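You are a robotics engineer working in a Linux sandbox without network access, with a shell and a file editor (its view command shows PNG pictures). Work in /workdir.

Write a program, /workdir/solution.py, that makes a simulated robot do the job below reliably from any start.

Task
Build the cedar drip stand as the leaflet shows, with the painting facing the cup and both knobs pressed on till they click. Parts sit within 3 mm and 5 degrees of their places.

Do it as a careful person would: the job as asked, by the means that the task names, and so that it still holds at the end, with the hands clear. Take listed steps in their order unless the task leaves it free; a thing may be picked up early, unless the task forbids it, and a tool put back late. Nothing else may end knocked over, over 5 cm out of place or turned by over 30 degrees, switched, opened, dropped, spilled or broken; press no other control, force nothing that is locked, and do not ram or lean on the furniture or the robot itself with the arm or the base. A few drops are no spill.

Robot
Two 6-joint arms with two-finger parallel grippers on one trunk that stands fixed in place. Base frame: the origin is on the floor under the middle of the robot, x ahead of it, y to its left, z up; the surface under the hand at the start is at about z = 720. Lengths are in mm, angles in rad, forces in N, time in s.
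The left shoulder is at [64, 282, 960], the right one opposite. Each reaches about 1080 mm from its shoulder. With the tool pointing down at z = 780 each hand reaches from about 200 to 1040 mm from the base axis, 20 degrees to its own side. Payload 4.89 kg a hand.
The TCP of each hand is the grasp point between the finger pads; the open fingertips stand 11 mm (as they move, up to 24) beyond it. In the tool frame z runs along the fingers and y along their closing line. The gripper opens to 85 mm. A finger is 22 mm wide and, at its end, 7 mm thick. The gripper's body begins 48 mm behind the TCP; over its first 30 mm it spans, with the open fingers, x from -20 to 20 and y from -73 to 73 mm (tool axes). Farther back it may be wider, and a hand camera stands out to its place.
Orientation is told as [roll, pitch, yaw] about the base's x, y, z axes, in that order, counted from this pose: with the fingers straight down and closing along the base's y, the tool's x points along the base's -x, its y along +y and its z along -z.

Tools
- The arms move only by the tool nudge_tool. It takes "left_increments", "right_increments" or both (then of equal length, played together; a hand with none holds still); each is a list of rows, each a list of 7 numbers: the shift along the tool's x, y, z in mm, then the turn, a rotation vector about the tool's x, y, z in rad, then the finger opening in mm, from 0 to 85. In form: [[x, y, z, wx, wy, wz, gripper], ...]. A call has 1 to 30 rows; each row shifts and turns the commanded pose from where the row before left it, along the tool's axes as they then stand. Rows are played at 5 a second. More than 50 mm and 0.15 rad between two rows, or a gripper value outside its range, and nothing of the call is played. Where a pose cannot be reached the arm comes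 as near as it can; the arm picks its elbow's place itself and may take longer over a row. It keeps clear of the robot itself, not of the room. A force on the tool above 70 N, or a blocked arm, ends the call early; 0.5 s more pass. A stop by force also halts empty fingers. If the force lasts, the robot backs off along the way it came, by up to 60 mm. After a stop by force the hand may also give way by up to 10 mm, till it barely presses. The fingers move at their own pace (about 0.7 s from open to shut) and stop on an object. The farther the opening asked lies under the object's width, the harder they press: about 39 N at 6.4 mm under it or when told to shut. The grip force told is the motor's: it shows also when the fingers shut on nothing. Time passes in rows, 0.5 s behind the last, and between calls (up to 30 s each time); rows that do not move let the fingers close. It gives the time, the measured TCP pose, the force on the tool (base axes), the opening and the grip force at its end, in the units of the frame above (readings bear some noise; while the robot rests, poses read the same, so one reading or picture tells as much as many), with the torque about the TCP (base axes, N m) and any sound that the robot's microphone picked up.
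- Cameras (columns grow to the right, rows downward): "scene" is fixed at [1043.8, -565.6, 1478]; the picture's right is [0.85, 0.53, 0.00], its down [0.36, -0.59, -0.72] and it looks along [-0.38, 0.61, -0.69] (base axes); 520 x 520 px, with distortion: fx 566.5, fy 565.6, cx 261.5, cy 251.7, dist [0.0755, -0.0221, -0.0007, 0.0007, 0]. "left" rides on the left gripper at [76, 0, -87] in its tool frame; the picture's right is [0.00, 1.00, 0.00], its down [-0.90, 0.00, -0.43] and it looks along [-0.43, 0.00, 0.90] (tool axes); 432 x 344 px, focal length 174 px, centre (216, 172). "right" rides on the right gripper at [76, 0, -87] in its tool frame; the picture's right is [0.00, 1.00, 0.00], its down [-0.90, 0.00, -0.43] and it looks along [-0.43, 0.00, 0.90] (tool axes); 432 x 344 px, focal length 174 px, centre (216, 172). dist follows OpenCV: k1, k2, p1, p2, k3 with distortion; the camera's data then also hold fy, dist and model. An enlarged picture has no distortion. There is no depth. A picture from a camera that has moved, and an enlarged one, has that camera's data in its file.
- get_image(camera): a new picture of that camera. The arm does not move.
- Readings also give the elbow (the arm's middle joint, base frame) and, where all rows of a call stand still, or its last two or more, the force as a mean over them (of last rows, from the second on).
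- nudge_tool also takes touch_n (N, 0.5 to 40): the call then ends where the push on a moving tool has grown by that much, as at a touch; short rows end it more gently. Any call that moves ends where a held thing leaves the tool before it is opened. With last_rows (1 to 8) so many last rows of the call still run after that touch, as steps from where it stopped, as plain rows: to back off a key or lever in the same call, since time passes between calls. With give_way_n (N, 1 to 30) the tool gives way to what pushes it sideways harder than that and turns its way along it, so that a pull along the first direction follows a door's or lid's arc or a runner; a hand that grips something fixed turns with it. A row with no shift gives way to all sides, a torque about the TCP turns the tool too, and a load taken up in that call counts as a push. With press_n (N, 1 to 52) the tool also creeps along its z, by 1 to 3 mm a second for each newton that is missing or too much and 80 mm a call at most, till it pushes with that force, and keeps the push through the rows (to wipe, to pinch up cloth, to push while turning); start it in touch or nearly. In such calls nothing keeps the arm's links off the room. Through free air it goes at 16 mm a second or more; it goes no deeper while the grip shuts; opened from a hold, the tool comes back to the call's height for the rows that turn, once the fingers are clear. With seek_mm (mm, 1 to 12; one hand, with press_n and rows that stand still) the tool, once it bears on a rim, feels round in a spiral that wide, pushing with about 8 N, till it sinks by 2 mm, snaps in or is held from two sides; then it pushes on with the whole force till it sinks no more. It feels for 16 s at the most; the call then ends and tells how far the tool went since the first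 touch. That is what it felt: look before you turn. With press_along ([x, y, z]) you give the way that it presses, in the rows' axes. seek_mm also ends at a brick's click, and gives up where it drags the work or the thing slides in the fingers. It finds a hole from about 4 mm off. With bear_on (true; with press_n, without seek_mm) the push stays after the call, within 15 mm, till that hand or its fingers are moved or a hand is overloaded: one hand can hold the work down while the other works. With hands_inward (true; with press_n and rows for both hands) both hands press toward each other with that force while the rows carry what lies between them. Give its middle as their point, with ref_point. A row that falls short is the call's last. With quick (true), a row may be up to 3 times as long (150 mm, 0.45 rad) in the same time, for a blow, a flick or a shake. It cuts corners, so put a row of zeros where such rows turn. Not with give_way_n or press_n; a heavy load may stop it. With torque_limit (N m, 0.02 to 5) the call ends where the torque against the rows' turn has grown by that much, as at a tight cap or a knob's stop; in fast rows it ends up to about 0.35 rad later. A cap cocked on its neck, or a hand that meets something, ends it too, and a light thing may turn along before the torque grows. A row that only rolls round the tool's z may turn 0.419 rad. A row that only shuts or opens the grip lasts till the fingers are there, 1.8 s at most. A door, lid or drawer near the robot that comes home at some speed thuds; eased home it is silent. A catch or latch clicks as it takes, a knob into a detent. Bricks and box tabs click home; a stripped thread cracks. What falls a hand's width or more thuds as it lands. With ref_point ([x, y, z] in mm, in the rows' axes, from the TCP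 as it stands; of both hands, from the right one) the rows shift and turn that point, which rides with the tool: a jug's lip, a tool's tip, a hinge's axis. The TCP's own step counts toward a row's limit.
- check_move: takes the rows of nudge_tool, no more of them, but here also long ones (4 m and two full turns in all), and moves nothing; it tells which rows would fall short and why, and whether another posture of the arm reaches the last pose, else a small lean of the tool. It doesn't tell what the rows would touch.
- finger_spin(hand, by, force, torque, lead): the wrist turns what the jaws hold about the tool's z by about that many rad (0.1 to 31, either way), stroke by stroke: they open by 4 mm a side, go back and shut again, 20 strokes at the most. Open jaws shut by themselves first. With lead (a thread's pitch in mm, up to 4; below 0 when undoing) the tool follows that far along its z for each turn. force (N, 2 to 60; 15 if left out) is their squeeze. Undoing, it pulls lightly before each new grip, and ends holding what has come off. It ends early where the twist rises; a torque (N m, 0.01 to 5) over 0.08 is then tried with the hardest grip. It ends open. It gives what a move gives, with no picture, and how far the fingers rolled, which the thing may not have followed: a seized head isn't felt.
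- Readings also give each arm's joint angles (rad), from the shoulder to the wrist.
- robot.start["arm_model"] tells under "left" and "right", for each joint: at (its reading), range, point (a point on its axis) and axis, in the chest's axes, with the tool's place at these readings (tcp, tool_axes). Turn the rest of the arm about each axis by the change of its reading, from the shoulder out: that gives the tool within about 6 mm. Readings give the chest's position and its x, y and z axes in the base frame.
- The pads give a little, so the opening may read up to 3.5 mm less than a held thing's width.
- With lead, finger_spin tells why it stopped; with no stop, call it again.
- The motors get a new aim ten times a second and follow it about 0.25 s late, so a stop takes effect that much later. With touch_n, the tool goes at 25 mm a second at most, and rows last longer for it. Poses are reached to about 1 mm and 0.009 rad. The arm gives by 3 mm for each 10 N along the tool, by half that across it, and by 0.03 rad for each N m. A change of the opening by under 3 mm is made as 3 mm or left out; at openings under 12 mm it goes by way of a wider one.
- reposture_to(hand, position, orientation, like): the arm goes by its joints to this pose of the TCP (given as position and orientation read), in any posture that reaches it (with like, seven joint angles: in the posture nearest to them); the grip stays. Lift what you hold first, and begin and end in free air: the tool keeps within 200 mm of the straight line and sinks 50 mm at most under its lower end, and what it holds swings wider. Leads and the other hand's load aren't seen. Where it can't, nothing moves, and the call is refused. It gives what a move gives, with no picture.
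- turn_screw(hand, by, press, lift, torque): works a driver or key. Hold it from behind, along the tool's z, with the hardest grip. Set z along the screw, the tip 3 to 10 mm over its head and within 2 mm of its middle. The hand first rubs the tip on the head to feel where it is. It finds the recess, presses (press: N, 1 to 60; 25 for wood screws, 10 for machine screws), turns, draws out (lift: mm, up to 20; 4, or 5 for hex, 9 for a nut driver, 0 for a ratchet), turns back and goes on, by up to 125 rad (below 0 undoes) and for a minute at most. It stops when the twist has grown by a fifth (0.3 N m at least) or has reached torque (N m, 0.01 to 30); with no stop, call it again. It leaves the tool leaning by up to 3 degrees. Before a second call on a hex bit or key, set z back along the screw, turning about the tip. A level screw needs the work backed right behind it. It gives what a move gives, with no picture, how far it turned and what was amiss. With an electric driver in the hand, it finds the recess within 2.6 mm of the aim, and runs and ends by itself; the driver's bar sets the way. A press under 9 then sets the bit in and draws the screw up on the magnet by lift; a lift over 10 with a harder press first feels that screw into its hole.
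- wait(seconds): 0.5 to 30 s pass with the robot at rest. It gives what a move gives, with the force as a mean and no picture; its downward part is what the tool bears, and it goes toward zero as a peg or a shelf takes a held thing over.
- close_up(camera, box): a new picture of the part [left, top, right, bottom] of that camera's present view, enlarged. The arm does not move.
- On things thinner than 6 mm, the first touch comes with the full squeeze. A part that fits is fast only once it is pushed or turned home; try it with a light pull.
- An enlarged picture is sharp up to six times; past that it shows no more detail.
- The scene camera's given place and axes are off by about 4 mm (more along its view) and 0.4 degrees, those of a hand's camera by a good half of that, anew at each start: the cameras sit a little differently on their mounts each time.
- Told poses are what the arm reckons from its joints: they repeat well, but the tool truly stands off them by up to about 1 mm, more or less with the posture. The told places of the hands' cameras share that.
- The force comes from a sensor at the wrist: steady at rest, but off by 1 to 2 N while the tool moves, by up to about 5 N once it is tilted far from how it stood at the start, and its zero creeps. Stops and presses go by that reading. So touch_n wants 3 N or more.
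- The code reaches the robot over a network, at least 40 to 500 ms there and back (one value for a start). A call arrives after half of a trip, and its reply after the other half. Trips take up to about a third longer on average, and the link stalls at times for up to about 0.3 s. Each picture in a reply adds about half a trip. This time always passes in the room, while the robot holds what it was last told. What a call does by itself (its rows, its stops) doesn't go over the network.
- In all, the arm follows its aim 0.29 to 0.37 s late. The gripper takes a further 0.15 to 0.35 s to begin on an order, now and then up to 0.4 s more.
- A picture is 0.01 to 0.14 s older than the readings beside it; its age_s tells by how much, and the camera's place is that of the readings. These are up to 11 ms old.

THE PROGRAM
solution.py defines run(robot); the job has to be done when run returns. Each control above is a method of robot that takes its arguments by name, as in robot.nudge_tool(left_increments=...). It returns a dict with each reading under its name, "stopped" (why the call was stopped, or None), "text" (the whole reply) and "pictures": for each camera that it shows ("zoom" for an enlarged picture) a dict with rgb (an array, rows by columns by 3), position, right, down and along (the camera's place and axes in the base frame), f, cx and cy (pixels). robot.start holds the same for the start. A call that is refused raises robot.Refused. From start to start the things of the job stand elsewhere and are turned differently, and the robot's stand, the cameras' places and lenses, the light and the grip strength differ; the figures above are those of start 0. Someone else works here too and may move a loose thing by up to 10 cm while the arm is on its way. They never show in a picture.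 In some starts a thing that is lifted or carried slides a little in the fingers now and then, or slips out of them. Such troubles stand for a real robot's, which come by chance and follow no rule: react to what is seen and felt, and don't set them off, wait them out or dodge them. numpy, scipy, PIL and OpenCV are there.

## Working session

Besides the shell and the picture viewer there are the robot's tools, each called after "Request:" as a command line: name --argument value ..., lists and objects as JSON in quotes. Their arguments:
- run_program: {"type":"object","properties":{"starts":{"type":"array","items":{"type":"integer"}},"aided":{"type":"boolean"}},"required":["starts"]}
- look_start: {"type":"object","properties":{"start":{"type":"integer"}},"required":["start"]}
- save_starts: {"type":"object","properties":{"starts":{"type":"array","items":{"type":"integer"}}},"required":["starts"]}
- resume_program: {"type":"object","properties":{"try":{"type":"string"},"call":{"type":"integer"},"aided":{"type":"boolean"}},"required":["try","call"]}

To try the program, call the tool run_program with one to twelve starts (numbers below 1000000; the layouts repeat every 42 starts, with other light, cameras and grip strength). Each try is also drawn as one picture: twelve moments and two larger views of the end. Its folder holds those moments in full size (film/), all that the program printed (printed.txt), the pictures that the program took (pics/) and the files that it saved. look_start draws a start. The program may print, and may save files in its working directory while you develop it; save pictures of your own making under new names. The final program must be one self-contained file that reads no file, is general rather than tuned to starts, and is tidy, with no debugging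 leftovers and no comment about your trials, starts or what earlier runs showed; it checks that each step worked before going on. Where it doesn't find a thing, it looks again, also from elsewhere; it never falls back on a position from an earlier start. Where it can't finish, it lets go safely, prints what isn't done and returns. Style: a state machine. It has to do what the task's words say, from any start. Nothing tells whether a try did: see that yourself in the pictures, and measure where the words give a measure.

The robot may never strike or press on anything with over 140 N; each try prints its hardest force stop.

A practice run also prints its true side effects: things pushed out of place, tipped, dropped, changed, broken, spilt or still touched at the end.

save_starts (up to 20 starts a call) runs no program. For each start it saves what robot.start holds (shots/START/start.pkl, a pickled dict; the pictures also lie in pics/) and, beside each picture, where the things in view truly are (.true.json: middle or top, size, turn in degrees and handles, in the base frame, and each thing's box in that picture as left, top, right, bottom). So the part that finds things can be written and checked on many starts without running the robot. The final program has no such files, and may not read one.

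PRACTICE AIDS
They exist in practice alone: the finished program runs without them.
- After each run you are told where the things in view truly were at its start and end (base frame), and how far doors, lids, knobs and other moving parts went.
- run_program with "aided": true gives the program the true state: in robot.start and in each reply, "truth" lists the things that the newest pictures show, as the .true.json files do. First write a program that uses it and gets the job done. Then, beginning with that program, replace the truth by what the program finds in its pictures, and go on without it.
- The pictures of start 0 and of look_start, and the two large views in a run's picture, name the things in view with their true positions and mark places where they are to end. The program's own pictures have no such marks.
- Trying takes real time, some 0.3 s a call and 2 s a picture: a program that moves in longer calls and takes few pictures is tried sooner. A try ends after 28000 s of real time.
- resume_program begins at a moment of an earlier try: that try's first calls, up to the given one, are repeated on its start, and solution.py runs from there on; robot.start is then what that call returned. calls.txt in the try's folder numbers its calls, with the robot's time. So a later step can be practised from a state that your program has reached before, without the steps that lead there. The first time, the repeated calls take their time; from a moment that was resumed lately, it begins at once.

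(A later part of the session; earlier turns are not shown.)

```bash
cd /workdir && cat src/40_arm.py src/50_parts.py
```

```text
# ---------------------------------------------------------------- the arms

UPPER_ARM, FOREARM, WRIST_SIDE, WRIST_LINK, TOOL_LENGTH = 425.0, 392.0, 134.0, 100.0, 242.0
FULL_OPEN = 85.0
PALM = Solids.box((-20, 20), (-38, 38), (-110, -48))


def fingertip(opening):
    """How far the fingertips stand beyond the TCP."""
    return np.interp(opening, (0, 25, 40, 62, 72, 85), (24.4, 24.4, 22.9, 19.0, 16.0, 11.4))


def bar(a, b, half_width):
    """A link of the fingers between two points of the tool's y-z plane."""
    along = pose(frame(b - a, np.cross(b - a, EX)), a)
    return Solids.box((-half_width, half_width), (-6, 6), (-5, np.linalg.norm(b - a) + 5), along)


def finger_solids(opening):
    """The pads, and the parallel links that carry them."""
    tip, y = fingertip(opening), opening / 2
    swing = np.degrees(np.arcsin((y - 5.4) / 57.2))
    link, inner, outer = about(EX, -swing) @ vec(0, 0, 57.2), vec(0, 12.7, -76.6), vec(0, 30.6, -83.1)
    knuckle = outer + about(EX, 40.5 - swing) @ vec(0, 31.5, -3.8)
    pads = Solids.box((-11, 11), (y, y + 7), (tip - 38, tip)) + Solids.box((-8, 8), (y + 7, y + 13), (tip - 38, tip - 6))
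    links = (bar(inner, inner + link, 19.5) + bar(outer, knuckle, 14) + bar(knuckle, outer + link, 14)
             + Solids.box((-14, 14), (y + 3, y + 26), (tip - 56, tip - 38)))
    return pads + pads.placed(at(0, 0, 0, 180)), links + links.placed(at(0, 0, 0, 180))


def hand_solids(mount):
    """The hand's rigid parts: palm, body, the camera on its stalk and the box opposite."""
    return (PALM + Solids.cylinder(42, (-200, -104))
            + Solids.box((-55, -27), (-15, 15), (-123, -85))
            + Solids.box((-14, 14), (-14, 14), (-28, 0), mount)
            + Solids.box((36, 72), (-8, 8), (-128, -100)))


class Kinematics:
    """One arm, elbow up and wrist down. Joints: swing, shoulder, elbow, pitch, lean, roll."""

    def __init__(self, foot):
        self.foot = np.asarray(foot, float)
        self.side = -np.sign(self.foot[1])

    def joints(self, T, slack=6.0):
        """The joints for a tool pose, or None where it is out of reach by `slack`."""
        z = T[:3, 2]
        wrist = T[:3, 3] - TOOL_LENGTH * z - self.foot
        spread = np.hypot(wrist[0], wrist[1])
        if spread < 2 * WRIST_SIDE:
            return None
        swing = np.arctan2(wrist[1], wrist[0]) - np.arcsin(self.side * WRIST_SIDE / spread)
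        ahead, across = vec(np.cos(swing), np.sin(swing), 0), vec(-np.sin(swing), np.cos(swing), 0)
        lean, pitch = np.arcsin(np.clip(z @ across, -1, 1)), np.arctan2(z @ ahead, -z[2])
        link = np.cos(pitch) * ahead + np.sin(pitch) * EZ
        roll = np.arctan2(T[:3, 1] @ link, -T[:3, 0] @ link)
        r, h = wrist @ ahead - WRIST_LINK * np.cos(pitch), wrist[2] - WRIST_LINK * np.sin(pitch)
        span = np.hypot(r, h)
        if span > UPPER_ARM + FOREARM - slack or span < 200 or abs(lean) > 1.3:
            return None
        if abs(roll) > 3.05 - 0.01 * slack or not -1.3 < pitch < 1.5:
            return None
        elbow = np.arccos(np.clip((span ** 2 - UPPER_ARM ** 2 - FOREARM ** 2) / (2 * UPPER_ARM * FOREARM), -1, 1))
        shoulder = np.arctan2(h, r) + np.arctan2(FOREARM * np.sin(elbow), UPPER_ARM + FOREARM * np.cos(elbow))
        return vec(swing, shoulder, elbow, pitch, lean, roll)

    def spare(self, q):
        """How much farther the arm could stretch."""
        return UPPER_ARM + FOREARM - abs(UPPER_ARM + FOREARM * np.exp(1j * q[2]))

    def chain(self, q):
        """The tool's pose and the arm's links as (start, end, radius)."""
        swing, shoulder, elbow, pitch, lean, roll = q
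        ahead, across = vec(np.cos(swing), np.sin(swing), 0), vec(-np.sin(swing), np.cos(swing), 0)
        inward = self.side * across

        def slope(angle):
            return np.cos(angle) * ahead + np.sin(angle) * EZ

        bend = self.foot + UPPER_ARM * slope(shoulder)
        end = bend + FOREARM * slope(shoulder - elbow)
        knuckle, link = end + WRIST_SIDE * inward, slope(pitch)
        wrist = knuckle + WRIST_LINK * link
        z = np.cos(lean) * slope(pitch - np.pi / 2) + np.sin(lean) * across
        x = -np.cos(roll) * link - np.sin(roll) * np.cross(z, link)
        tool = pose(np.column_stack([x, np.cross(z, x), z]), wrist + TOOL_LENGTH * z)
        links = [(self.foot + 138 * inward, bend + 138 * inward, 62), (bend, end, 50),
                 (end - 20 * inward, knuckle, 48), (knuckle - 25 * link, wrist, 46),
                 (wrist - 25 * z, wrist + 50 * z, 46)]
        return tool, links

    def link_balls(self, q):
        return np.array([[*(a + (b - a) * t), r] for a, b, r in self.chain(q)[1]
                         for t in np.linspace(0, 1, int(np.linalg.norm(b - a) / 40) + 2)])

    def link_solids(self, q):
        solids = Solids()
        for a, b, r in self.chain(q)[1]:
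            along = pose(frame(b - a, vec(0.3, 0.5, 0.8)), a)
            solids += Solids.cylinder(r, (-0.7 * r, np.linalg.norm(b - a) + 0.7 * r), along)
        return solids


def make_pads():
    """The open finger pads in the tool's frame, by which a hand's camera is set right."""
    s = Shape("any", 1.0, 0.65)
    for k in (1, -1):
        s.line((11, k * 44.0, -23), (11, k * 44.0, 5), EX, k * EY)
        s.line((11, k * 49.1, -23), (11, k * 49.1, 5), EX, -k * EY)
        s.line((-10.8, k * 42.5, -23), (-10.8, k * 42.5, 5), -k * EY, EX)
        s.line((-6, k * 42.5, 11.0), (6, k * 42.5, 11.0), -k * EY, -EZ, 0.5)
        s.line((11, k * 44.5, -26.45), (11, k * 48.7, -26.45), EX, EZ, 0.3)
        s.line((9.8, k * 44.5, 9.4), (9.8, k * 48.7, 9.4), EX, -EZ, 0.3)
    s.solid(Solids.box((-11, 11), (-42, 42), (-20, 11)), screen=False)
    return s


PADS = make_pads()


class Arm:
    """One arm with its hand and camera: what it was told, what it reads and what it holds."""

    def __init__(self, robot, name, readings):
        self.robot, self.name, self.readings = robot, name, readings
        foot = vec(*readings["chest position"]) + readings["arm_model"][name]["point"][0]
        self.kinematics = Kinematics(foot)
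        self.aim, self.grip = self.T, FULL_OPEN
        picture = robot.start["pictures"][name]
        self.mount = inv(self.T) @ View(picture).T
        self.focal, self.centre = picture["f"], vec(picture["cx"], picture["cy"])
        self.size = vec(*picture["rgb"].shape[1::-1])
        self.body = hand_solids(self.mount)
        self.body_balls = balls(self.body, 14)
        self.finger_balls = {}
        self.tint, self.calibrated, self.heard_click = np.zeros(2), False, False
        self.park = self.kinematics.joints(pose(DOWN, (470, 1.05 * foot[1], 1160)))

    def reading(self, key):
        return self.readings[f"{self.name}_{key}"]

    @property
    def T(self):
        R = Rotation.from_euler("xyz", self.reading("orientation")).as_matrix() @ DOWN
        return pose(R, self.reading("position"))

    @property
    def opening(self):
        return self.reading("opening")

    @property
    def grips(self):
        """Whether something keeps the fingers from shutting as far as they were told."""
        return self.opening > self.grip + 2.5

    def note(self, reply):
        self.readings.update(reply)
        self.heard_click |= any(sound in str(reply.get("heard")) for sound in ("snap", "click"))
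        return reply

    @property
    def joints(self):
        return self.kinematics.joints(self.aim, -20.0)

    def balls_at(self, opening):
        """Balls that line the pads, and the rest of the hand, with the room that each should keep."""
        key = round(opening)
        if key not in self.finger_balls:
            pads, links = finger_solids(key)
            self.finger_balls[key] = (balls(pads, 3.5) + vec(0, 0, 0, 1.5),
                                      np.vstack([balls(links, 7), self.body_balls]) + vec(0, 0, 0, 3.5))
        return self.finger_balls[key]

    def room(self, q, opening, obstacles, load=np.zeros((0, 4))):
        """The least spare room around the arm, the hand and its load at these joints."""
        hand = moved_balls(self.kinematics.chain(q)[0], np.vstack([*self.balls_at(opening), load]))
        lining = np.vstack([hand, self.kinematics.link_balls(q) + vec(0, 0, 0, 12.0)])
        return obstacles.room(lining)

    def ease(self, poses, opening, obstacles, load=np.zeros((0, 4))):
        """A cost for taking these poses: infinite where one is out of reach or collides."""
        joints = [self.kinematics.joints(T, 10.0) for T in poses]
        if any(q is None for q in joints) or np.ptp([q[5] for q in joints]) > 2:
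            return np.inf
        room = 10.0
        for q in joints:
            room = min(room, self.room(q, opening, obstacles, load))
            if room < 0:
                return np.inf
        return (10.0 - room) / 12 + max(40 - min(map(self.kinematics.spare, joints)), 0) / 80

    def solids_at(self, q, opening):
        pads, links = finger_solids(opening)
        return (pads + links + self.body).placed(self.kinematics.chain(q)[0]) + self.kinematics.link_solids(q)

    def solids(self, own_view=False):
        """The arm as it stands; for its own camera, only what lies before the lens."""
        if not own_view:
            return self.solids_at(self.joints, self.opening)
        pads, links = finger_solids(self.opening)
        return (pads + links + PALM).placed(self.T)

    def play(self, poses, grip=None, step=45.0, angle=0.13, **options):
        """Move through the poses in straight lines; returns the last reply."""
        self.grip = self.grip if grip is None else float(np.clip(grip, 0, FULL_OPEN))
        track = [self.aim]
        for goal in poses:
            start = track[-1]
            distance, degrees = gap(start, goal)
            n = int(np.ceil(max(distance / step, rad(degrees) / angle, 1e-9)))
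            track += [blend(start, goal, (i + 1) / n) for i in range(n)]
        for first in range(0, len(track) - 1, 30):
            piece = track[first:first + 31]
            steps = [inv(a) @ b for a, b in zip(piece, piece[1:])]
            rows = [[*map(float, s[:3, 3]), *map(float, turn_of(s[:3, :3])), self.grip] for s in steps]
            reply = self.note(self.robot.nudge_tool(**{f"{self.name}_increments": rows}, **options))
            self.aim = piece[-1]
            if reply["stopped"]:
                between = [blend(a, b, t) for a, b in zip(piece, piece[1:]) for t in np.linspace(0, 1, 11)]
                self.aim = min(between, key=lambda T: np.dot(gap(T, self.T), (1, 2)))
                break
        distance, degrees = gap(self.aim, self.T)
        if {"press_n", "give_way_n"} & set(options) or distance > 12 or degrees > 4:
            self.aim = self.T
        elif not options:
            self.aim = blend(self.aim, self.T, 0.3)
        return reply

    def reach(self, T, tolerance=0.3):
        """Come to the pose closely, trying again where the joints' steps leave an error."""
        self.play([T])
        for _ in range(5):
            error = T[:3, 3] - self.T[:3, 3]
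            if np.hypot(error[0], error[1]) < tolerance:
                break
            self.play([pose(T[:3, :3] @ turn(RANDOM.normal(size=3) * 0.001), self.aim[:3, 3] + 0.6 * error)])

    def set_fingers(self, opening):
        return self.play([self.aim], opening)

    def sees(self, point):
        """Whether the point lies well within the camera's picture."""
        local = apply(inv(self.T @ self.mount), point)
        return (abs(local[:2]) * self.focal < 0.45 * self.size * local[2]).all()

    def window(self, points, border):
        """The box of the camera's picture that holds the points."""
        local = apply(inv(self.T @ self.mount), points)
        pixels = self.centre + self.focal * local[:, :2] / np.maximum(local[:, 2:], 20)
        return enclosing_box(pixels, self.size, border * self.focal / max(np.median(local[:, 2]), 50))

    def picture(self, points=None, border=8.0):
        """A picture of the whole view, or one enlarged around the points."""
        if points is None:
            picture = self.robot.get_image(camera=self.name)["pictures"][self.name]
        else:
            picture = self.robot.close_up(camera=self.name, box=self.window(points, border))["pictures"]["zoom"]
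        view = View(picture, self.tint)
        view.T, view.screens = self.T @ self.mount, self.solids(own_view=True)
        return view

    def calibrate(self):
        """Find where the camera truly sits, from the open fingers that it sees."""
        views = [self.picture(apply(self.T, list(itertools.product((-11, 11), (42 * k, 50 * k), (-26, 12)))), 7)
                 for k in (1, -1)]
        for view in views:
            view.T, view.screens = self.mount, Solids()
        found = fit(PADS, np.eye(4), views, 5.0, 0.3, pivot=self.mount[:3, 3], tries=4000)
        self.calibrated = found.good
        if self.calibrated:
            self.mount = inv(found.T) @ self.mount


def enclosing_box(pixels, size, border):
    """A box of the picture's proportions around the pixels, for six times at the most."""
    low, high = np.clip(pixels.min(0) - border, 0, size), np.clip(pixels.max(0) + border, 0, size)
    half = size / 2 * np.clip(((high - low) / size).max(), 1 / 6, 1)
    middle = np.clip((low + high) / 2, half, size - half)
    return [round(float(x), 1) for x in (*(middle - half), *(middle + half))]


# ---------------------------------------------------------------- the parts

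class Grasp:
    """The tool's pose in a part's frame, with the width between the pads."""

    def __init__(self, T, width, cost, play):
        self.T, self.width, self.cost = T, width, cost
        self.opening = min(width + 2 * play, FULL_OPEN)


def grasps_at(point, toward, closing, width, depth, cost=0.0, play=8.0, low_camera=0.0):
    """A grasp, both ways round, whose pads meet the part at `point`, `depth` beyond the TCP."""
    axes = [frame(toward, side * closing) for side in (1, -1)]
    return [Grasp(pose(R, point - depth * R[:, 2]), width, cost + low_camera * R[2, 0], play) for R in axes]


def slanted(azimuth, tilt):
    """Approach and closing directions for a tool that leans from the part's z toward the azimuth."""
    R = about(EZ, azimuth)
    return R @ about(EY, tilt) @ -EZ, R @ EY


def base_grasps():
    """By the outside of the ring, with the weight hanging along the closing line."""
    return grasps_at(vec(0, CUP_Y, 1), -EZ, EY, 2 * RING_RADIUS, fingertip(2 * RING_RADIUS), play=5.0)


def post_grasps():
    found = []
    for azimuth, tilt, height, out in itertools.product((0, 90, 180, 270), (38, 46, 55, 70, 90), (135, 110), (4, 12)):
        cost = abs(tilt - 46) / 40 + out / 30 + (height - 110) / 100
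        found += grasps_at(about(EZ, azimuth) @ vec(out, 0, height), *slanted(azimuth, tilt),
                           24.0 if azimuth % 180 else 40.0, 8.0, cost, 6.0, low_camera=0.2)
    return found


def panel_grasps():
    found = []
    for x, tilt in itertools.product((-16, 0, 16), (-30, -20, -10, 0, 10, 20, 30)):
        found += grasps_at(vec(x, 0, PANEL_HEIGHT), *slanted(0, tilt), 6.0, 0.0, abs(x) / 30 + abs(tilt) / 40)
    return found


def cup_grasps():
    found = []
    for azimuth, tilt in itertools.product(range(0, 360, 15), (0, 15, 30, 50, 70, 90)):
        point, depth = (vec(0, 0, 52), 6.0) if tilt < 45 else (vec(0, 0, 44), 10.0)
        found += grasps_at(point, *slanted(azimuth, tilt), 56.0, depth, abs(tilt - 15) / 50)
    return found


def top_grasps():
    """One finger in the big hole and one on the edge, at the back, a side or the front."""
    found = []
    for azimuth, edge, cost in ((90, 94.0, 0.0), (0, 85.0, 0.3), (180, 85.0, 0.3), (270, 46.0, 0.8)):
        out = about(EZ, azimuth) @ EX
        for tilt, tips in itertools.product((-24, -12, 0, 12, 24), (-2.0, 5.0)):
            inner = np.sqrt(SOCK_HOLE_RADIUS ** 2 - (11 + abs(tilt) / 8) ** 2)
            toward = about(out, tilt) @ -EZ
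            point = vec(0, CUP_Y, 7) + out * (inner + edge) / 2
            depth = fingertip(edge - inner) + (tips - 7) / np.cos(rad(tilt))
            found += grasps_at(point, toward, out, edge - inner, depth, cost + abs(tilt) / 30 + (tips + 2) / 7, 6.0)
    return found


def knob_grasps():
    """Across it, deep or with the very fingertips; failing that, end to end."""
    found = []
    for azimuth, tilt in itertools.product(range(0, 360, 15), (0, 25, 50, 62, 75, 90, 110, 128)):
        depth, cost = 14.0 if tilt < 45 else 20.0 - 4.0 * np.sin(rad(tilt)) ** 4, max(tilt - 65, 0) / 40
        found += grasps_at(vec(0, 0, 18), *slanted(azimuth, tilt), 24.0, depth, cost, 6.5)
        if tilt > 45:
            found += grasps_at(vec(0, 0, 18), *slanted(azimuth, tilt), 24.0, 22.0, cost + 1.5, 4.0)
    for azimuth in range(0, 360, 15):
        found += grasps_at(vec(0, 0, 16), slanted(azimuth, 90)[0], EZ, KNOB_HEIGHT, 18.0, 3.5, 5.0)
    return found


def sock_grasps():
    """Across the handle."""
    found = []
    for tilt, roll in itertools.product((-30, -15, 0, 20, 40, 60), (-50, -25, 0, 25, 50)):
        toward, closing = (about(EY, roll) @ v for v in slanted(270, tilt))
        found += grasps_at(vec(0, -70, 7), toward, closing, 14.0, 14.0, abs(tilt - 10) / 60 + abs(roll) / 50)
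    return found


def corners(x, y, z):
    return np.array(list(itertools.product(x, y, z)), float)


class Kind:
    """What is known about one sort of part.

    colour  the material by which it is sought
    rests   the poses in which it can lie on a level surface at z = 0
    twins   moves of the part in its own frame that a first look cannot tell apart
    joint   points around the piece of it that goes into the stand
    entry   how far above its seat it first meets the stand
    lift    how far it is lifted straight up from where it lies
    spins   the turns about its axis with which it fits its seat alike
    deck    the height of its top face, if a small part could come to lie on that
    stores  the holders that the trays have for it, as (tray, pose on that tray)
    """

    def __init__(self, shape, colour, grasps, rests, twins, joint, entry, lift, spins=(0,), stores=(), deck=None):
        self.shape, self.colour, self.rests, self.twins = shape, colour, rests, twins
        self.joint, self.entry, self.lift, self.spins, self.stores = joint, entry, lift, spins, stores
        self.round, self.deck = len(spins) > 2, deck
        self.grasps = sorted(grasps, key=lambda grasp: grasp.cost)
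        self.balls = balls(shape.solids, 8)
        low, high = (self.balls[:, :3] - self.balls[:, 3:]).min(0), (self.balls[:, :3] + self.balls[:, 3:]).max(0)
        self.corners, self.middle = corners(*zip(low, high)), (low + high) / 2

    def levelled(self, T):
        """A round part's pose with its spin chosen so that its y axis points up where it lies."""
        if not self.round:
            return T
        return pose(frame(T[:3, 2], EZ if 25 < tilt_of(T) < 155 else EY), T[:3, 3])


def turned_about(point, R):
    return pose(R, point - R @ point)


def on_its_side(height, tilt=90.0, spin=0.0):
    return pose(about(EX, tilt) @ about(EZ, spin), (0, 0, height))


SAME, HALF_TURN, ALL_ROUND = np.eye(4), at(0, 0, 0, 180), range(0, 360, 15)
END_FOR_END = turned_about(vec(0, 0, POST_LENGTH / 2), about(EX, 180))
KINDS = {
    "base": Kind(BASE, "cedar", base_grasps(), [at(0, 0, BASE_HEIGHT)], [SAME, HALF_TURN],
                 corners((-85, 85), (-70, 70), (0,)), 0.0, 6.0, deck=0.0),
    "post": Kind(POST, "cedar", post_grasps(), [on_its_side(20), on_its_side(12, spin=90)],
                 [SAME, HALF_TURN, END_FOR_END, END_FOR_END @ HALF_TURN],
                 corners((-12, 12), (-20, 20), (-TENON_LENGTH, 12)), TENON_LENGTH, 50.0,
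                 stores=[(0, pose(frame(-EX, -EZ), (94, y, 28))) for y in (-19, -82)]),
    "panel": Kind(PANEL, None, panel_grasps(), [], [SAME, HALF_TURN],
                  corners((-66, 66), (-12, 12), (0, 25)), POST_LENGTH, 35.0, stores=[(0, at(-60, 70, 0, 180))]),
    "cup": Kind(CUP, "enamel", cup_grasps(), [SAME, on_its_side(24.7, 86.5)], [SAME],
                corners((-30, 30), (-30, 30), (0, 50)), RING_HEIGHT, 40.0, ALL_ROUND),
    "top": Kind(TOP, "cedar", top_grasps(), [SAME], [SAME],
                corners((-75, 75), (0, 40), (0, TOP_THICKNESS)), PIN_LENGTH, 35.0, stores=[(1, at(70, 0, 12, 90))],
                deck=TOP_THICKNESS),
    "knob": Kind(KNOB, "dark", knob_grasps(), [SAME, on_its_side(11.2, 86.0)], [SAME],
                 corners((-14, 14), (-14, 14), (0, KNOB_HEIGHT)), PIN_LENGTH - TOP_THICKNESS, 35.0, ALL_ROUND),
    "sock": Kind(SOCK, None, sock_grasps(), [], [at(0, 0, 0, yaw) for yaw in range(0, 360, 20)],
                 corners((-38, 38), (-88, 38), (0, 10)), SOCK_DEPTH, SOCK_DEPTH + 22,
                 stores=[(1, at(-90, -65, HOLDER_HEIGHT, 180))]),
}


class Part:
    """One part: its seat in the base's frame, where it is, and whether it is built in."""

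    def __init__(self, name, kind, seat):
        self.name, self.kind, self.seat = name, KINDS[kind], seat
        self.T, self.done, self.grasped = None, False, 0

    def solids(self):
        return self.kind.shape.solids.placed(self.T)


def leaflet_steps():
    """The parts in the order in which the leaflet builds them in."""
    deck = POST_LENGTH + TOP_THICKNESS
    return [Part("base", "base", SAME),
            Part("first post", "post", at(-POST_X, POST_Y, 0)),
            Part("second post", "post", at(POST_X, POST_Y, 0, 180)),
            Part("panel", "panel", at(0, POST_Y, 0)),
            Part("cup", "cup", at(0, CUP_Y, 0)),
            Part("top board", "top", at(0, 0, POST_LENGTH)),
            Part("first knob", "knob", at(-POST_X, POST_Y, deck)),
            Part("second knob", "knob", at(POST_X, POST_Y, deck)),
            Part("sock", "sock", at(0, CUP_Y, deck))]
```

```bash
cd /workdir && cat src/60_bench.py
```

```text
# ---------------------------------------------------------------- planning

APPROACH, STANDOFF = 55.0, 35.0
SHOULDER = np.eye(6)[1]
NO_LOAD = np.zeros((0, 4))


class Plan:
    """Which arm takes a part, by which grasp, and the pose in which it sets the part down.

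    `mating` tells that the goal is in the stand, `final` that the part stays there.
    """

    def __init__(self, arm, grasp, goal, cost, mating):
        self.arm, self.grasp, self.goal, self.cost = arm, grasp, goal, cost
        self.mating, self.final = mating, True


class Bench:
    """What stands on the table, and how the arms can get about among it."""

    def __init__(self, arms):
        self.arms = arms
        self.parts = leaflet_steps()
        self.base = self.parts[0]
        self.fixtures, self.bounds = Solids(), Solids.box((150, 1500), (-1200, 1200), (TABLE - 100, TABLE))
        self.middle, self.trays, self.bare_wood, self.site = None, [], None, None

    def furnish(self, trays):
        """Put in the two trays and what stands by them: rails, slot, holder and leaflet."""
        right, left = self.trays = sorted(trays, key=lambda T: T[1, 3])
        self.middle = raised(blend(right, left, 0.5), -TRAY_HEIGHT)
        self.fixtures = (TRAY.solids.placed(right) + TRAY.solids.placed(left)
                         + Solids.box((-47, -37), (-107, 7), (0, 8), right)
                         + Solids.box((62, 72), (-107, 7), (0, 8), right)
                         + Solids.box((-101, -19), (61, 79), (0, 10), right)
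                         + Solids.box((-136, -44), (-111, -19), (0, HOLDER_HEIGHT), left)
                         + LEAFLET.solids.placed(self.middle @ at(-155, 0, 0)))
        self.bounds += Solids.box((-400, 700), (560, 1200), (0, 200), self.middle)
        self.bounds += Solids.box((-100, 700), (620, 1200), (0, 390), self.middle)

    def other(self, arm):
        return self.arms[1 - self.arms.index(arm)]

    def things(self, without=()):
        return sum((p.solids() for p in self.parts if p.T is not None and p not in without), self.fixtures)

    def obstacles(self, arm, without=(), parked=False):
        other = self.other(arm)
        theirs = other.solids_at(other.park, FULL_OPEN) if parked else other.solids()
        return self.bounds + self.things(without) + theirs.grown(25.0)

    def subject(self, part):
        return Subject(part.kind.shape, part.T, self.things([part]))

    def stand(self, without=None):
        """The cedar pieces that are built in so far, as one subject in the base's frame."""
        shape = Shape("cedar", 4.0)
        pieces = [p for p in self.parts if p.done and p.kind.colour == "cedar" and p is not without]
        for part in pieces:
            shape.join(part.kind.shape, inv(self.base.T) @ part.T)
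        return Subject(shape, self.base.T, self.things(pieces))

    def move_stand(self, T):
        shift = T @ inv(self.base.T)
        for part in self.parts:
            if part.done:
                part.T = shift @ part.T

    def twins(self, part):
        return [p for p in self.parts if p.kind is part.kind and p is not part and not p.done]

    def seats(self, part):
        if part is self.base:
            return [self.site]
        return [(self.base.T if self.base.done else self.site) @ part.seat @ at(0, 0, 0, spin) for spin in part.kind.spins]

    def lift(self, part, T):
        """How far a part has to go straight up from T; more where it sticks in the stand."""
        seats = [self.base.T @ p.seat for p in self.parts[1:] if p.kind is part.kind and self.base.done]
        inside = [S[2, 3] - T[2, 3] + part.kind.entry + 25 for S in seats if np.hypot(*(S - T)[:2, 3]) < 15]
        return max([part.kind.lift] + inside)

    def picks(self, part, T):
        """The (arm, grasp, cost) by which the part can be taken from T, the better grasps first."""
        obstacles, lift = [self.obstacles(arm, [part], parked=True) for arm in self.arms], self.lift(part, T)
        for grasp, (arm, around) in itertools.product(part.kind.grasps, zip(self.arms, obstacles)):
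            G = T @ grasp.T
            if G[2, 2] > 0.05:
                continue
            cost = arm.ease([G, backed(G, APPROACH / 2), backed(G, APPROACH)], grasp.opening, around)
            hand = moved_balls(grasp.T, arm.balls_at(grasp.width)[1])
            if cost < np.inf and part.kind.shape.solids.room(hand) > -3.2:
                cost = max(cost, arm.ease([G, raised(G, lift / 2), raised(G, lift)], grasp.width, around))
                if cost < np.inf:
                    yield arm, grasp, grasp.cost + cost

    def placing(self, arm, grasp, P, height, obstacles):
        """The cost of coming down to the tool pose P from this height, letting go and backing off."""
        cost = arm.ease([P, backed(P, APPROACH / 2), backed(P, APPROACH)], grasp.opening, obstacles)
        if cost < np.inf:
            way_down = [raised(P, h) for h in np.linspace(height, 0, 2 + int(height / 30))]
            cost = max(cost, arm.ease(way_down, grasp.width, obstacles))
        return cost + max(P[2, 2] + 0.6, 0)

    def plan(self, part, picks, goals, mating, enough=0.3):
        """The cheapest way found to bring the part to one of the goals, or None."""
        height = part.kind.entry + STANDOFF if mating else part.kind.lift
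        obstacles = {arm: self.obstacles(arm, [part], parked=True) for arm in self.arms}
        best, known = Plan(None, None, None, np.inf, mating), {}
        for arm, grasp, cost in picks:
            if grasp.cost + enough > best.cost:
                break
            for goal in goals:
                P = goal @ grasp.T
                key = arm, (np.round(P * (50, 50, 50, 1)) + 0.0).tobytes()
                if key not in known:
                    known[key] = self.placing(arm, grasp, P, height, obstacles[arm])
                if cost + known[key] < best.cost:
                    best = Plan(arm, grasp, goal, cost + known[key], mating)
        return best if best.arm else None

    def direct(self, part, T, enough=0.3):
        """A plan that takes the part from T straight to its seat."""
        return self.plan(part, self.picks(part, T), self.seats(part), part is not self.base, enough)

    def direct_or_twin(self, part, enough=0.3):
        """A direct plan, if need be after the part has changed roles with one of its kind."""
        def swap(twin):
            if part.kind.round:
                part.seat, twin.seat = twin.seat, part.seat
            else:
                part.T, twin.T = twin.T, part.T

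        plan = self.direct(part, part.T, enough)
        for twin in self.twins(part):
            if not plan and twin.T is not None:
                swap(twin)
                plan = self.direct(part, part.T, enough)
                if not plan:
                    swap(twin)
        return plan

    def small_parts(self):
        return [part for part in self.parts if part.kind.round and part.T is not None and not part.done]

    def stand_space(self):
        return Solids.box((-85, 85), (-70, 70), (-20, 200), self.base.T if self.base.done else self.site)

    def on_the_site(self):
        """A small part that lies where the stand is to be built, or too near to be taken afterwards."""
        for part in [] if self.base.done else self.small_parts():
            if self.stand_space().distances(apply(part.T, part.kind.middle[None])).min() < 70:
                return part
        return None

    def hindrance(self, part):
        """A small part without which this one could be built in."""
        for other in self.small_parts():
            if other is not part and gap(other.T, part.T)[0] < 250:
                T, other.T = other.T, None
                plan = self.direct(part, part.T, 0.6) or self.indirect(part)
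                other.T = T
                if plan:
                    return other
        return None

    def free_spots(self, part):
        """Bare places on the table and the trays, away from the stand, the roomiest first."""
        flat = GRID[::6, ::6].reshape(-1, 2)
        level = np.where(self.bare_wood[::6, ::6].ravel() > 0.8, TABLE, np.nan)
        for tray in self.trays:
            edge = (abs(apply(inv(tray), np.insert(flat, 2, 0, 1))[:, :2]) - (155, 120)).max(1)
            level = np.where(edge < -45, TABLE + TRAY_HEIGHT, np.where(edge < 45, np.nan, level))
        spots = np.column_stack([flat, level])[np.isfinite(level)]
        away = (self.things([part]) + self.bounds + self.stand_space().grown(30)).distances(spots + EZ * 45)
        away = np.where(abs(away - 45) < 0.5, np.inf, away).min(0)
        reach = np.min([np.hypot(*(spots - arm.kinematics.foot)[:, :2].T) for arm in self.arms], 0)
        worth = np.minimum(away, 130) - 0.3 * abs(reach - 620) - 0.04 * np.hypot(*(spots - part.T[:3, 3])[:, :2].T)
        chosen = []
        for i in np.argsort(-worth):
            if away[i] > 50 and all(np.linalg.norm(spots[i] - spot) > 80 for spot in chosen):
                chosen.append(spots[i])
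        return chosen[:14]

    def stops(self, part, on_table=True):
        """Where the part can be set down to be taken anew, as (alike poses, mating)."""
        kind = part.kind
        if kind is KINDS["post"]:
            for twin in self.twins(part):
                yield self.seats(twin), True
        for spot, rest in itertools.product(self.free_spots(part) if on_table else [], kind.rests):
            centred = shifted(rest, -apply(rest, kind.middle) * (1, 1, 0))
            poses = [at(*spot, yaw) @ centred for yaw in range(0, 360, 15)]
            if kind.round and tilt_of(rest) < 1:
                yield poses, False
                continue
            around = self.things([part])
            for T in poses[::2]:
                if around.room(moved_balls(raised(T, 3), kind.balls)) > 2:
                    yield [T], False

    def indirect(self, part, picks=None, on_table=True):
        """The first leg of a way by which the part is set down and taken anew, or None."""
        picks = picks or list(self.picks(part, part.T))
        for goals, mating in self.stops(part, on_table) if picks else []:
            first = self.plan(part, picks, goals, mating, 0.6)
            second = first and self.direct(part, part.kind.levelled(first.goal), 0.6)
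            if second:
                first.final, first.cost = False, first.cost + second.cost + 1.0
                return first
        return None

    def sites(self):
        """Poses for the base between the trays, the handiest first."""
        toward = self.middle[:3, 3] - self.arms[1].kinematics.foot
        handy = np.degrees(np.arctan2(toward[1], toward[0])) + 8 - yaw_of(self.middle)
        options = itertools.product((180, 0), range(-40, 41, 8), (16, 44))
        for flip, swing, space in sorted(options, key=lambda o: abs(o[1]) + o[2] / 2 - o[0] / 6):
            yaw = handy + flip + swing
            depth = 85 * abs(np.cos(rad(yaw))) + 70 * abs(np.sin(rad(yaw)))
            yield self.middle @ at(depth + space - 155, 0, BASE_HEIGHT, yaw)

    def order_posts(self, site):
        """The farther post goes in first, so that the nearer mortise is free to turn it in."""
        posts = [part for part in self.parts if part.kind is KINDS["post"]]
        foot = self.arms[1].kinematics.foot
        seats = sorted((post.seat for post in posts), key=lambda S: -np.linalg.norm((site @ S)[:3, 3] - foot))
        for post, seat in zip(posts, seats):
            post.seat = seat

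    def rehearse(self, site, limit):
        """The cost of building the stand at this site, as far as it stays under the limit."""
        saved = [(part.T, part.done) for part in self.parts]
        self.order_posts(site)
        lining = moved_balls(site, self.base.kind.balls)
        total = sum(1.0 for p in self.parts[1:] if p.T is not None and p.solids().room(lining) < 55 and p.kind.round)
        self.base.T, self.base.done = site, True
        for part in self.parts[1:]:
            if part.T is not None and part.kind is not KINDS["knob"] and total < limit:
                plan = self.direct_or_twin(part, 0.6) or self.indirect(part, on_table=False)
                total += plan.cost if plan else 3.0 if part.kind.round else 6.0
            part.T, part.done = site @ part.seat, True
        for part, (T, done) in zip(self.parts, saved):
            part.T, part.done = T, done
        return total

    def choose_site(self):
        best = np.inf
        for site in self.sites():
            cost = self.rehearse(site, best)
            if cost < best:
                best, self.site = cost - 0.2, site
        self.order_posts(self.site)

    def route(self, arm, end, obstacles, load, margins):
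        """Joint poses that lead to `end` over everything, or None."""
        start, opening = arm.joints, max(arm.opening, arm.grip)
        first, last = (arm.room(q, opening, obstacles, load) for q in (start, end))

        def track(vias):
            joints = [start]
            for q in [*vias, end]:
                rows = int((abs(q - joints[-1]) / vec(0.05, 0.05, 0.06, 0.11, 0.11, 0.12)).max()) + 1
                joints += list(np.linspace(joints[-1], q, 2 * rows + 1)[1:]) + [q, q]
            return joints[:-2]

        def free(joints, margin):
            points = np.array([arm.kinematics.chain(q)[0][:3, 3] for q in joints])
            gone = np.cumsum(np.linalg.norm(np.diff(points, axis=0, prepend=points[:1]), axis=1))
            needed = np.minimum(np.minimum(first + 0.15 * gone, last + 0.15 * (gone[-1] - gone)) - 1.5, margin)
            return points[:, 0].min() > 300 and all(
                arm.room(joints[i], opening, obstacles, load) > needed[i] for i in RANDOM.permutation(len(joints)))

        ways = [[]] + [[start + a * SHOULDER, end + b * SHOULDER] for lift in (0.02, 0.06, 0.13, 0.23, 0.36, 0.5)
                       for a, b in ((lift, lift / 8), (lift / 8, lift), (lift, lift))]
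        for margin, vias in itertools.product(margins, ways):
            if free(track(vias), margin):
                return track(vias)[2::2]
        for _ in range(200):
            vias = [q + RANDOM.normal(size=6) * vec(0.12, 0, 0.2, 0.15, 0.15, 0) + RANDOM.uniform(0.05, 0.5) * SHOULDER
                    for q in (start, end)]
            if all(arm.kinematics.joints(arm.kinematics.chain(q)[0]) is not None for q in vias):
                if free(track(vias), 8.0):
                    return track(vias)[2::2]
        return None

    def travel(self, arm, ends, load=NO_LOAD, margins=(30.0, 14.0), keep_off=Solids()):
        """Bring an arm to the first of these sets of joints to which there is a free way."""
        routes = (self.route(arm, q, self.obstacles(arm) + keep_off, load, margins) for q in ends if q is not None)
        joints = next(filter(None, routes), None)
        if joints is None:
            raise Setback(f"the {arm.name} arm finds no free way")
        if abs(joints[-1] - arm.joints).max() < 0.004:
            return
        poses = [arm.kinematics.chain(q)[0] for q in joints]
        reply = arm.play(poses, step=49.0, angle=0.145)
        if reply["stopped"] or gap(arm.T, poses[-1])[0] > 8:
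            raise Setback(f"the {arm.name} arm was stopped on its way: {reply['stopped']}")

    def go(self, arm, T, opening=None, *how):
        """Travel to a pose; the fingers are first set to the opening, where there is room for that."""
        if opening is not None and arm.room(arm.joints, opening, self.obstacles(arm)) < 5:
            self.park(arm)
        if opening is not None:
            arm.set_fingers(opening)
        self.travel(arm, [arm.kinematics.joints(T, 0.0)], *how)

    def park(self, arm):
        self.travel(arm, [arm.park])
```

```bash
cd /workdir && cat src/70_lookout.py
```

```text
# ---------------------------------------------------------------- looking

WAYS = np.array([about(EZ, azimuth) @ about(EY, -height) @ EX
                 for azimuth in range(0, 360, 20) for height in (18, 32, 46, 60, 74)])
ROUND_AXES = [EZ, -EZ] + [about(EZ, yaw) @ about(EY, tilt) @ EZ
                          for tilt, step in ((86, 24), (45, 45), (130, 45)) for yaw in range(0, 360, step)]


class Sight:
    """A piece of the scene, given by points around it, and the subjects to be seen in it."""

    def __init__(self, points, border, subjects):
        self.points, self.border, self.subjects = points, border, subjects
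        self.centre = (points.min(0) + points.max(0)) / 2
        self.radius = np.linalg.norm(points - self.centre, axis=1).max() + border
        self.distance = max(185.0, 2.2 * self.radius + 20)
        self.seen = [[s.visible(self.centre + self.distance * way, self.centre, self.radius) for s in subjects]
                     for way in WAYS]
        self.plenty = 0.75 * np.max([[len(points) for points in row] for row in self.seen], 0) + 1

    def worth(self, eye, counts, taken):
        """From 0 to 1, what a view from the eye adds to those already taken."""
        value = np.sqrt(np.minimum(np.array(counts) / self.plenty, 1).prod())
        for view in taken:
            value *= ramp(np.linalg.norm(np.cross(unit(eye - self.centre), unit(view.eye - self.centre))), 0.25, 0.85)
        return value

    def worth_of(self, view, taken):
        counts = [view.shows(s.visible(view.eye, self.centre, self.radius)).sum() for s in self.subjects]
        return self.worth(view.eye, counts, taken)


class Lookout:
    """Takes the hands' cameras about, and finds and measures things with them."""

    def __init__(self, bench):
        self.bench, self.overview, self.table = bench, [], None
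        self.fresh, self.shift, self.liking = False, np.zeros(3), np.ones(len(WAYS))

    def vary(self):
        """Look from other places than before."""
        self.shift, self.liking = RANDOM.uniform(-1, 1, 3) * (50, 60, 0), RANDOM.uniform(0.55, 1, len(WAYS))

    def picture(self, arm, sight=None):
        view = arm.picture(sight.points, sight.border) if sight else arm.picture()
        view.screens = view.screens + self.bench.other(arm).solids()
        return view

    def survey(self, arms):
        """Wide pictures of the whole table from above."""
        self.overview, self.fresh = [], True
        for arm in arms:
            self.bench.park(arm)
            arm.set_fingers(FULL_OPEN)
        for arm in arms:
            side, views = np.sign(arm.kinematics.foot[1]), []
            for x, y, lean in ((570, 420, -6), (800, 330, -8), (740, 60, -5)):
                T = pose(about(EY, -lean) @ DOWN, vec(x, y * side, 1075) + self.shift)
                q = arm.kinematics.joints(T)
                if q is not None and arm.room(q, FULL_OPEN, self.bench.obstacles(arm)) > 10:
                    self.bench.travel(arm, [q])
                    if not arm.calibrated:
                        arm.calibrate()
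                    views.append(self.picture(arm))
            cast = colour_cast(views) if views else np.zeros(2)
            arm.tint = arm.tint + cast
            for view in views:
                view.balance(cast)
            self.overview += views
            self.bench.park(arm)

    def find_fixtures(self):
        """Find the trays and the collecting cup; tells whether that worked."""
        bench, views = self.bench, self.overview
        field = np.maximum(level_map(views, "grey", TABLE + TRAY_HEIGHT), level_map(views, "cedar", TABLE + 30))
        pair = TRAY.solids.placed(at(0, 245, 0)) + TRAY.solids.placed(at(0, -245, 0))
        best = None
        for _, T in footprints(field, pair, at(0, 0, TABLE + TRAY_HEIGHT), range(-15, 16, 3), True, 4):
            fits = [fit(TRAY, T @ at(0, y, 0), views, (14, 14, 1), (0.2, 0.2, 3)) for y in (-245, 245)]
            if not best or sum(f.share for f in fits) > sum(f.share for f in best):
                best = fits
        if not best or not all(f.good for f in best):
            return False
        bench.furnish([at(*f.T[:2, 3], TABLE + TRAY_HEIGHT, yaw_of(f.T)) for f in best])
        away = bench.fixtures.distances(np.insert(CELLS, 2, TABLE + 5, 1)).min(0).reshape(GRID.shape[:2])
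        self.table = (abs(GRID - bench.middle[:2, 3] - (22, 8)) < (378, 540)).all(-1)
        bench.bare_wood = ndimage.uniform_filter(level_map(views, "wood", TABLE) * self.table, 25)
        field = level_map(views, "grey", TABLE + 48) * (away > 20)
        for _, T in footprints(field, BOWL.solids, at(0, 0, TABLE), [0], self.table, 4):
            found = fit(BOWL, T, views, (16, 16, 2), 0.5)
            if found.good:
                bench.fixtures += BOWL.solids.placed(found.T).grown(4)
        return True

    def traces_of(self, kind, others):
        """(Score, pose) for the places where the wide pictures show a part's colour and outline."""
        found = []
        if kind.round:
            radius, decks = kind.corners[:, 0].max(), [p for p in self.bench.parts if p.done and p.kind.deck is not None]
            for floor, weight in [(TABLE + 2, 1.0)] + [(p.T[2, 3] + p.kind.deck, 0.6) for p in decks]:
                field = level_map(self.overview, kind.colour, floor + radius, others.grown(-2))
                region = self.table
                if weight < 1:
                    region = self.bench.stand_space().distances(np.insert(CELLS, 2, floor, 1)).reshape(field.shape) < 0
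                found += [(weight * score, pose(p=vec(*place, floor + radius) - kind.middle))
                          for score, place in blobs(field, radius, 4 * round(0.36 * radius + 1), region, 12)]
            return found
        for rest, height in itertools.product(kind.rests, (4, 18)):
            T = shifted(rest, vec(0, 0, TABLE + height) - apply(rest, kind.middle) * (1, 1, 0))
            field = level_map(self.overview, kind.colour, apply(T, kind.corners)[:, 2].max() - 4, others.grown(-2))
            found += footprints(field * self.table, kind.shape.solids, T, range(0, 360, 8), self.table, 30)
        return found

    def find_stand(self):
        """Find the stand anew in the wide pictures."""
        bench, stand = self.bench, self.bench.stand()
        loose = bench.things([part for part in bench.parts if part.done])
        found = stand.fit(self.overview, (4, 4, 1), (0.3, 0.3, 2), np.zeros(3))
        if not found.good:
            traces = sorted(self.traces_of(bench.base.kind, loose), key=lambda pair: -pair[0])[:10]
            starts = [at(*T[:2, 3], stand.T[2, 3], yaw_of(T) + flip) for _, T in traces for flip in (0, 180)]
            found = Subject(stand.shape, stand.T, loose).fit(
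                self.overview, (10, 10, 1), (0.3, 0.3, 5), np.zeros(3), [found.T] + starts)
        if found.share < 0.28:
            raise Setback("the stand is not found")
        bench.move_stand(at(*found.T[:2, 3], stand.T[2, 3], yaw_of(found.T)))

    def place_parts(self, parts):
        """Note where the wide pictures suggest that these parts lie."""
        for part in parts:
            part.T = None if part.kind.round else part.T
        for part in sorted(parts, key=lambda p: p.kind.round):
            part.T = next(iter(self.guesses(part)), None)

    def guesses(self, part):
        """Poses in which the part may lie, by the wide pictures, the likeliest first."""
        bench, kind = self.bench, part.kind
        others = bench.things([part])
        found = [(1.0, bench.trays[tray] @ T) for tray, T in kind.stores] + self.traces_of(kind, others)
        found += [] if part.T is None else [(1.1, part.T)]
        found += [(0.3, bench.seats(part)[0])] if part.grasped else []
        taken = sum((p.solids() for p in bench.parts if p.T is not None and p is not part), bench.bounds)
        found = [pair for pair in found if taken.distances(apply(pair[1], kind.middle[None])).min() > 1]
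        found = sorted(found, key=lambda pair: -pair[0])[:14]
        if kind.colour == "cedar":
            fits = [(score, fit(kind.shape, T, self.overview, 8.0, 4.0, others, kind.middle)) for score, T in found]
            found = sorted(((score + 2 * f.share, f.T) for score, f in fits if f.share > 0.25), key=lambda pair: -pair[0])
        poses = []
        for _, T in found:
            if all(np.linalg.norm(apply(T, kind.middle) - apply(P, kind.middle)) > 22 for P in poses):
                poses.append(T)
        return poses[:4]

    def viewpoints(self, arm, sight, taken, elevation, keep_off):
        """Joints from which the arm's camera adds to the views taken, the best first."""
        other, obstacles = self.bench.other(arm).solids(), self.bench.obstacles(arm) + keep_off
        liking = self.liking * np.exp(-((np.degrees(np.arcsin(WAYS[:, 2])) - elevation) / 55) ** 2)

        def worth(i, scale, seen):
            eye = sight.centre + scale * sight.distance * WAYS[i]
            seen = seen or [s.visible(eye, sight.centre, sight.radius) for s in sight.subjects]
            return liking[i] * sight.worth(eye, [(~other.hide(eye, points)).sum() for points in seen], taken) + 1e-6

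        costs = -np.log([worth(i, 1.0, seen) for i, seen in enumerate(sight.seen)])
        found = [(3.0, None)]
        for i, scale in itertools.product(np.argsort(costs), (1.0, 1.3, 1.7)):
            least, options = found[:3][-1][0] - 0.6 * np.log(scale) - costs[i], []
            for roll, above in itertools.product(range(0, 360, 30), (16, 28)) if least > 0 else ():
                R = frame(-WAYS[i], -EZ) @ about(EZ, roll) @ about(EX, -above)
                q = arm.kinematics.joints(pose(R, sight.centre + scale * sight.distance * WAYS[i]) @ inv(arm.mount), 12)
                if q is not None:
                    options.append((0.1 * abs(q - arm.joints).max() + above / 300, q))
            for cost, q in sorted(options, key=lambda option: option[0]):
                if cost < least and arm.room(q, arm.opening, obstacles) > 18:
                    found.append((cost + 0.6 * np.log(scale) - np.log(worth(i, scale, None)), q))
                    found.sort(key=lambda option: option[0])
                    break
        return [q for cost, q in found[:3] if cost < 3.0]

    def two_views(self, sight, movers, elevation, keep_off=Solids(), anew=False):
        """Pictures of the sight from two sides, from where the cameras are if that will do."""
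        views = []
        for arm in [] if anew else self.bench.arms:
            if np.linalg.norm(arm.T[:3, 3] - sight.centre) < 1.8 * sight.distance and arm.sees(sight.centre):
                view = self.picture(arm, sight)
                if sight.worth_of(view, views) > 0.45:
                    views.append(view)
        for arm in movers:
            while len(views) < 2:
                places = self.viewpoints(arm, sight, views, elevation, keep_off)
                if not places:
                    break
                self.bench.travel(arm, places, keep_off=keep_off)
                views.append(self.picture(arm, sight))
        if not views:
            raise Setback("no camera finds a place to look from")
        return views

    def examine(self, part, guess):
        """Look at a part closely from two sides; tells whether it is there, and notes its pose."""
        bench, kind = self.bench, part.kind
        part.T, middle = guess, apply(guess, kind.middle)
        arms = sorted(bench.arms, key=lambda arm: np.linalg.norm(middle - arm.kinematics.foot))
        bench.park(arms[1])
        subject = bench.subject(part)
        views = self.two_views(Sight(apply(guess, kind.corners), 16.0, [subject]), arms, 52.0)
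        if kind.round:
            turns = [guess[:3, :3]] + [frame(axis, vec(0.1, 0.2, 1)) for axis in ROUND_AXES]
            centres = middle, thickest(views, kind.colour, middle)
            starts = [pose(R, centre - R @ kind.middle) for R in turns for centre in centres]
            found = subject.fit(views, kind.middle[2] / 5 + 2, (14, 14, 0.1), kind.middle, starts)
        else:
            found = subject.fit(views, 9.0, 7.0, kind.middle, [guess @ twin for twin in kind.twins])
        part.T = kind.levelled(found.T) if found.good else None
        return part.T is not None

    def anchor(self, views, centre, shift, without=None):
        """Set each view right by the stand that it shows; returns those for which that worked."""
        bench, stand = self.bench, self.bench.stand(without)
        pivot = apply(inv(stand.T), centre)
        fits = [stand.fit([view], (shift, shift, 0.5), (0.25, 0.25, shift / 3), pivot) for view in views]
        kept = [(view, found) for view, found in zip(views, fits) if found.good]
        if kept:
            surest = max((found for _, found in kept), key=Fit.worth).T
            T = at(0, 0, stand.T[2, 3], yaw_of(surest))
            bench.move_stand(shifted(T, (apply(surest, pivot) - apply(T, pivot)) * (1, 1, 0)))
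        for view, found in kept:
            view.T = bench.base.T @ inv(found.T) @ view.T
        return [view for view, _ in kept]
```

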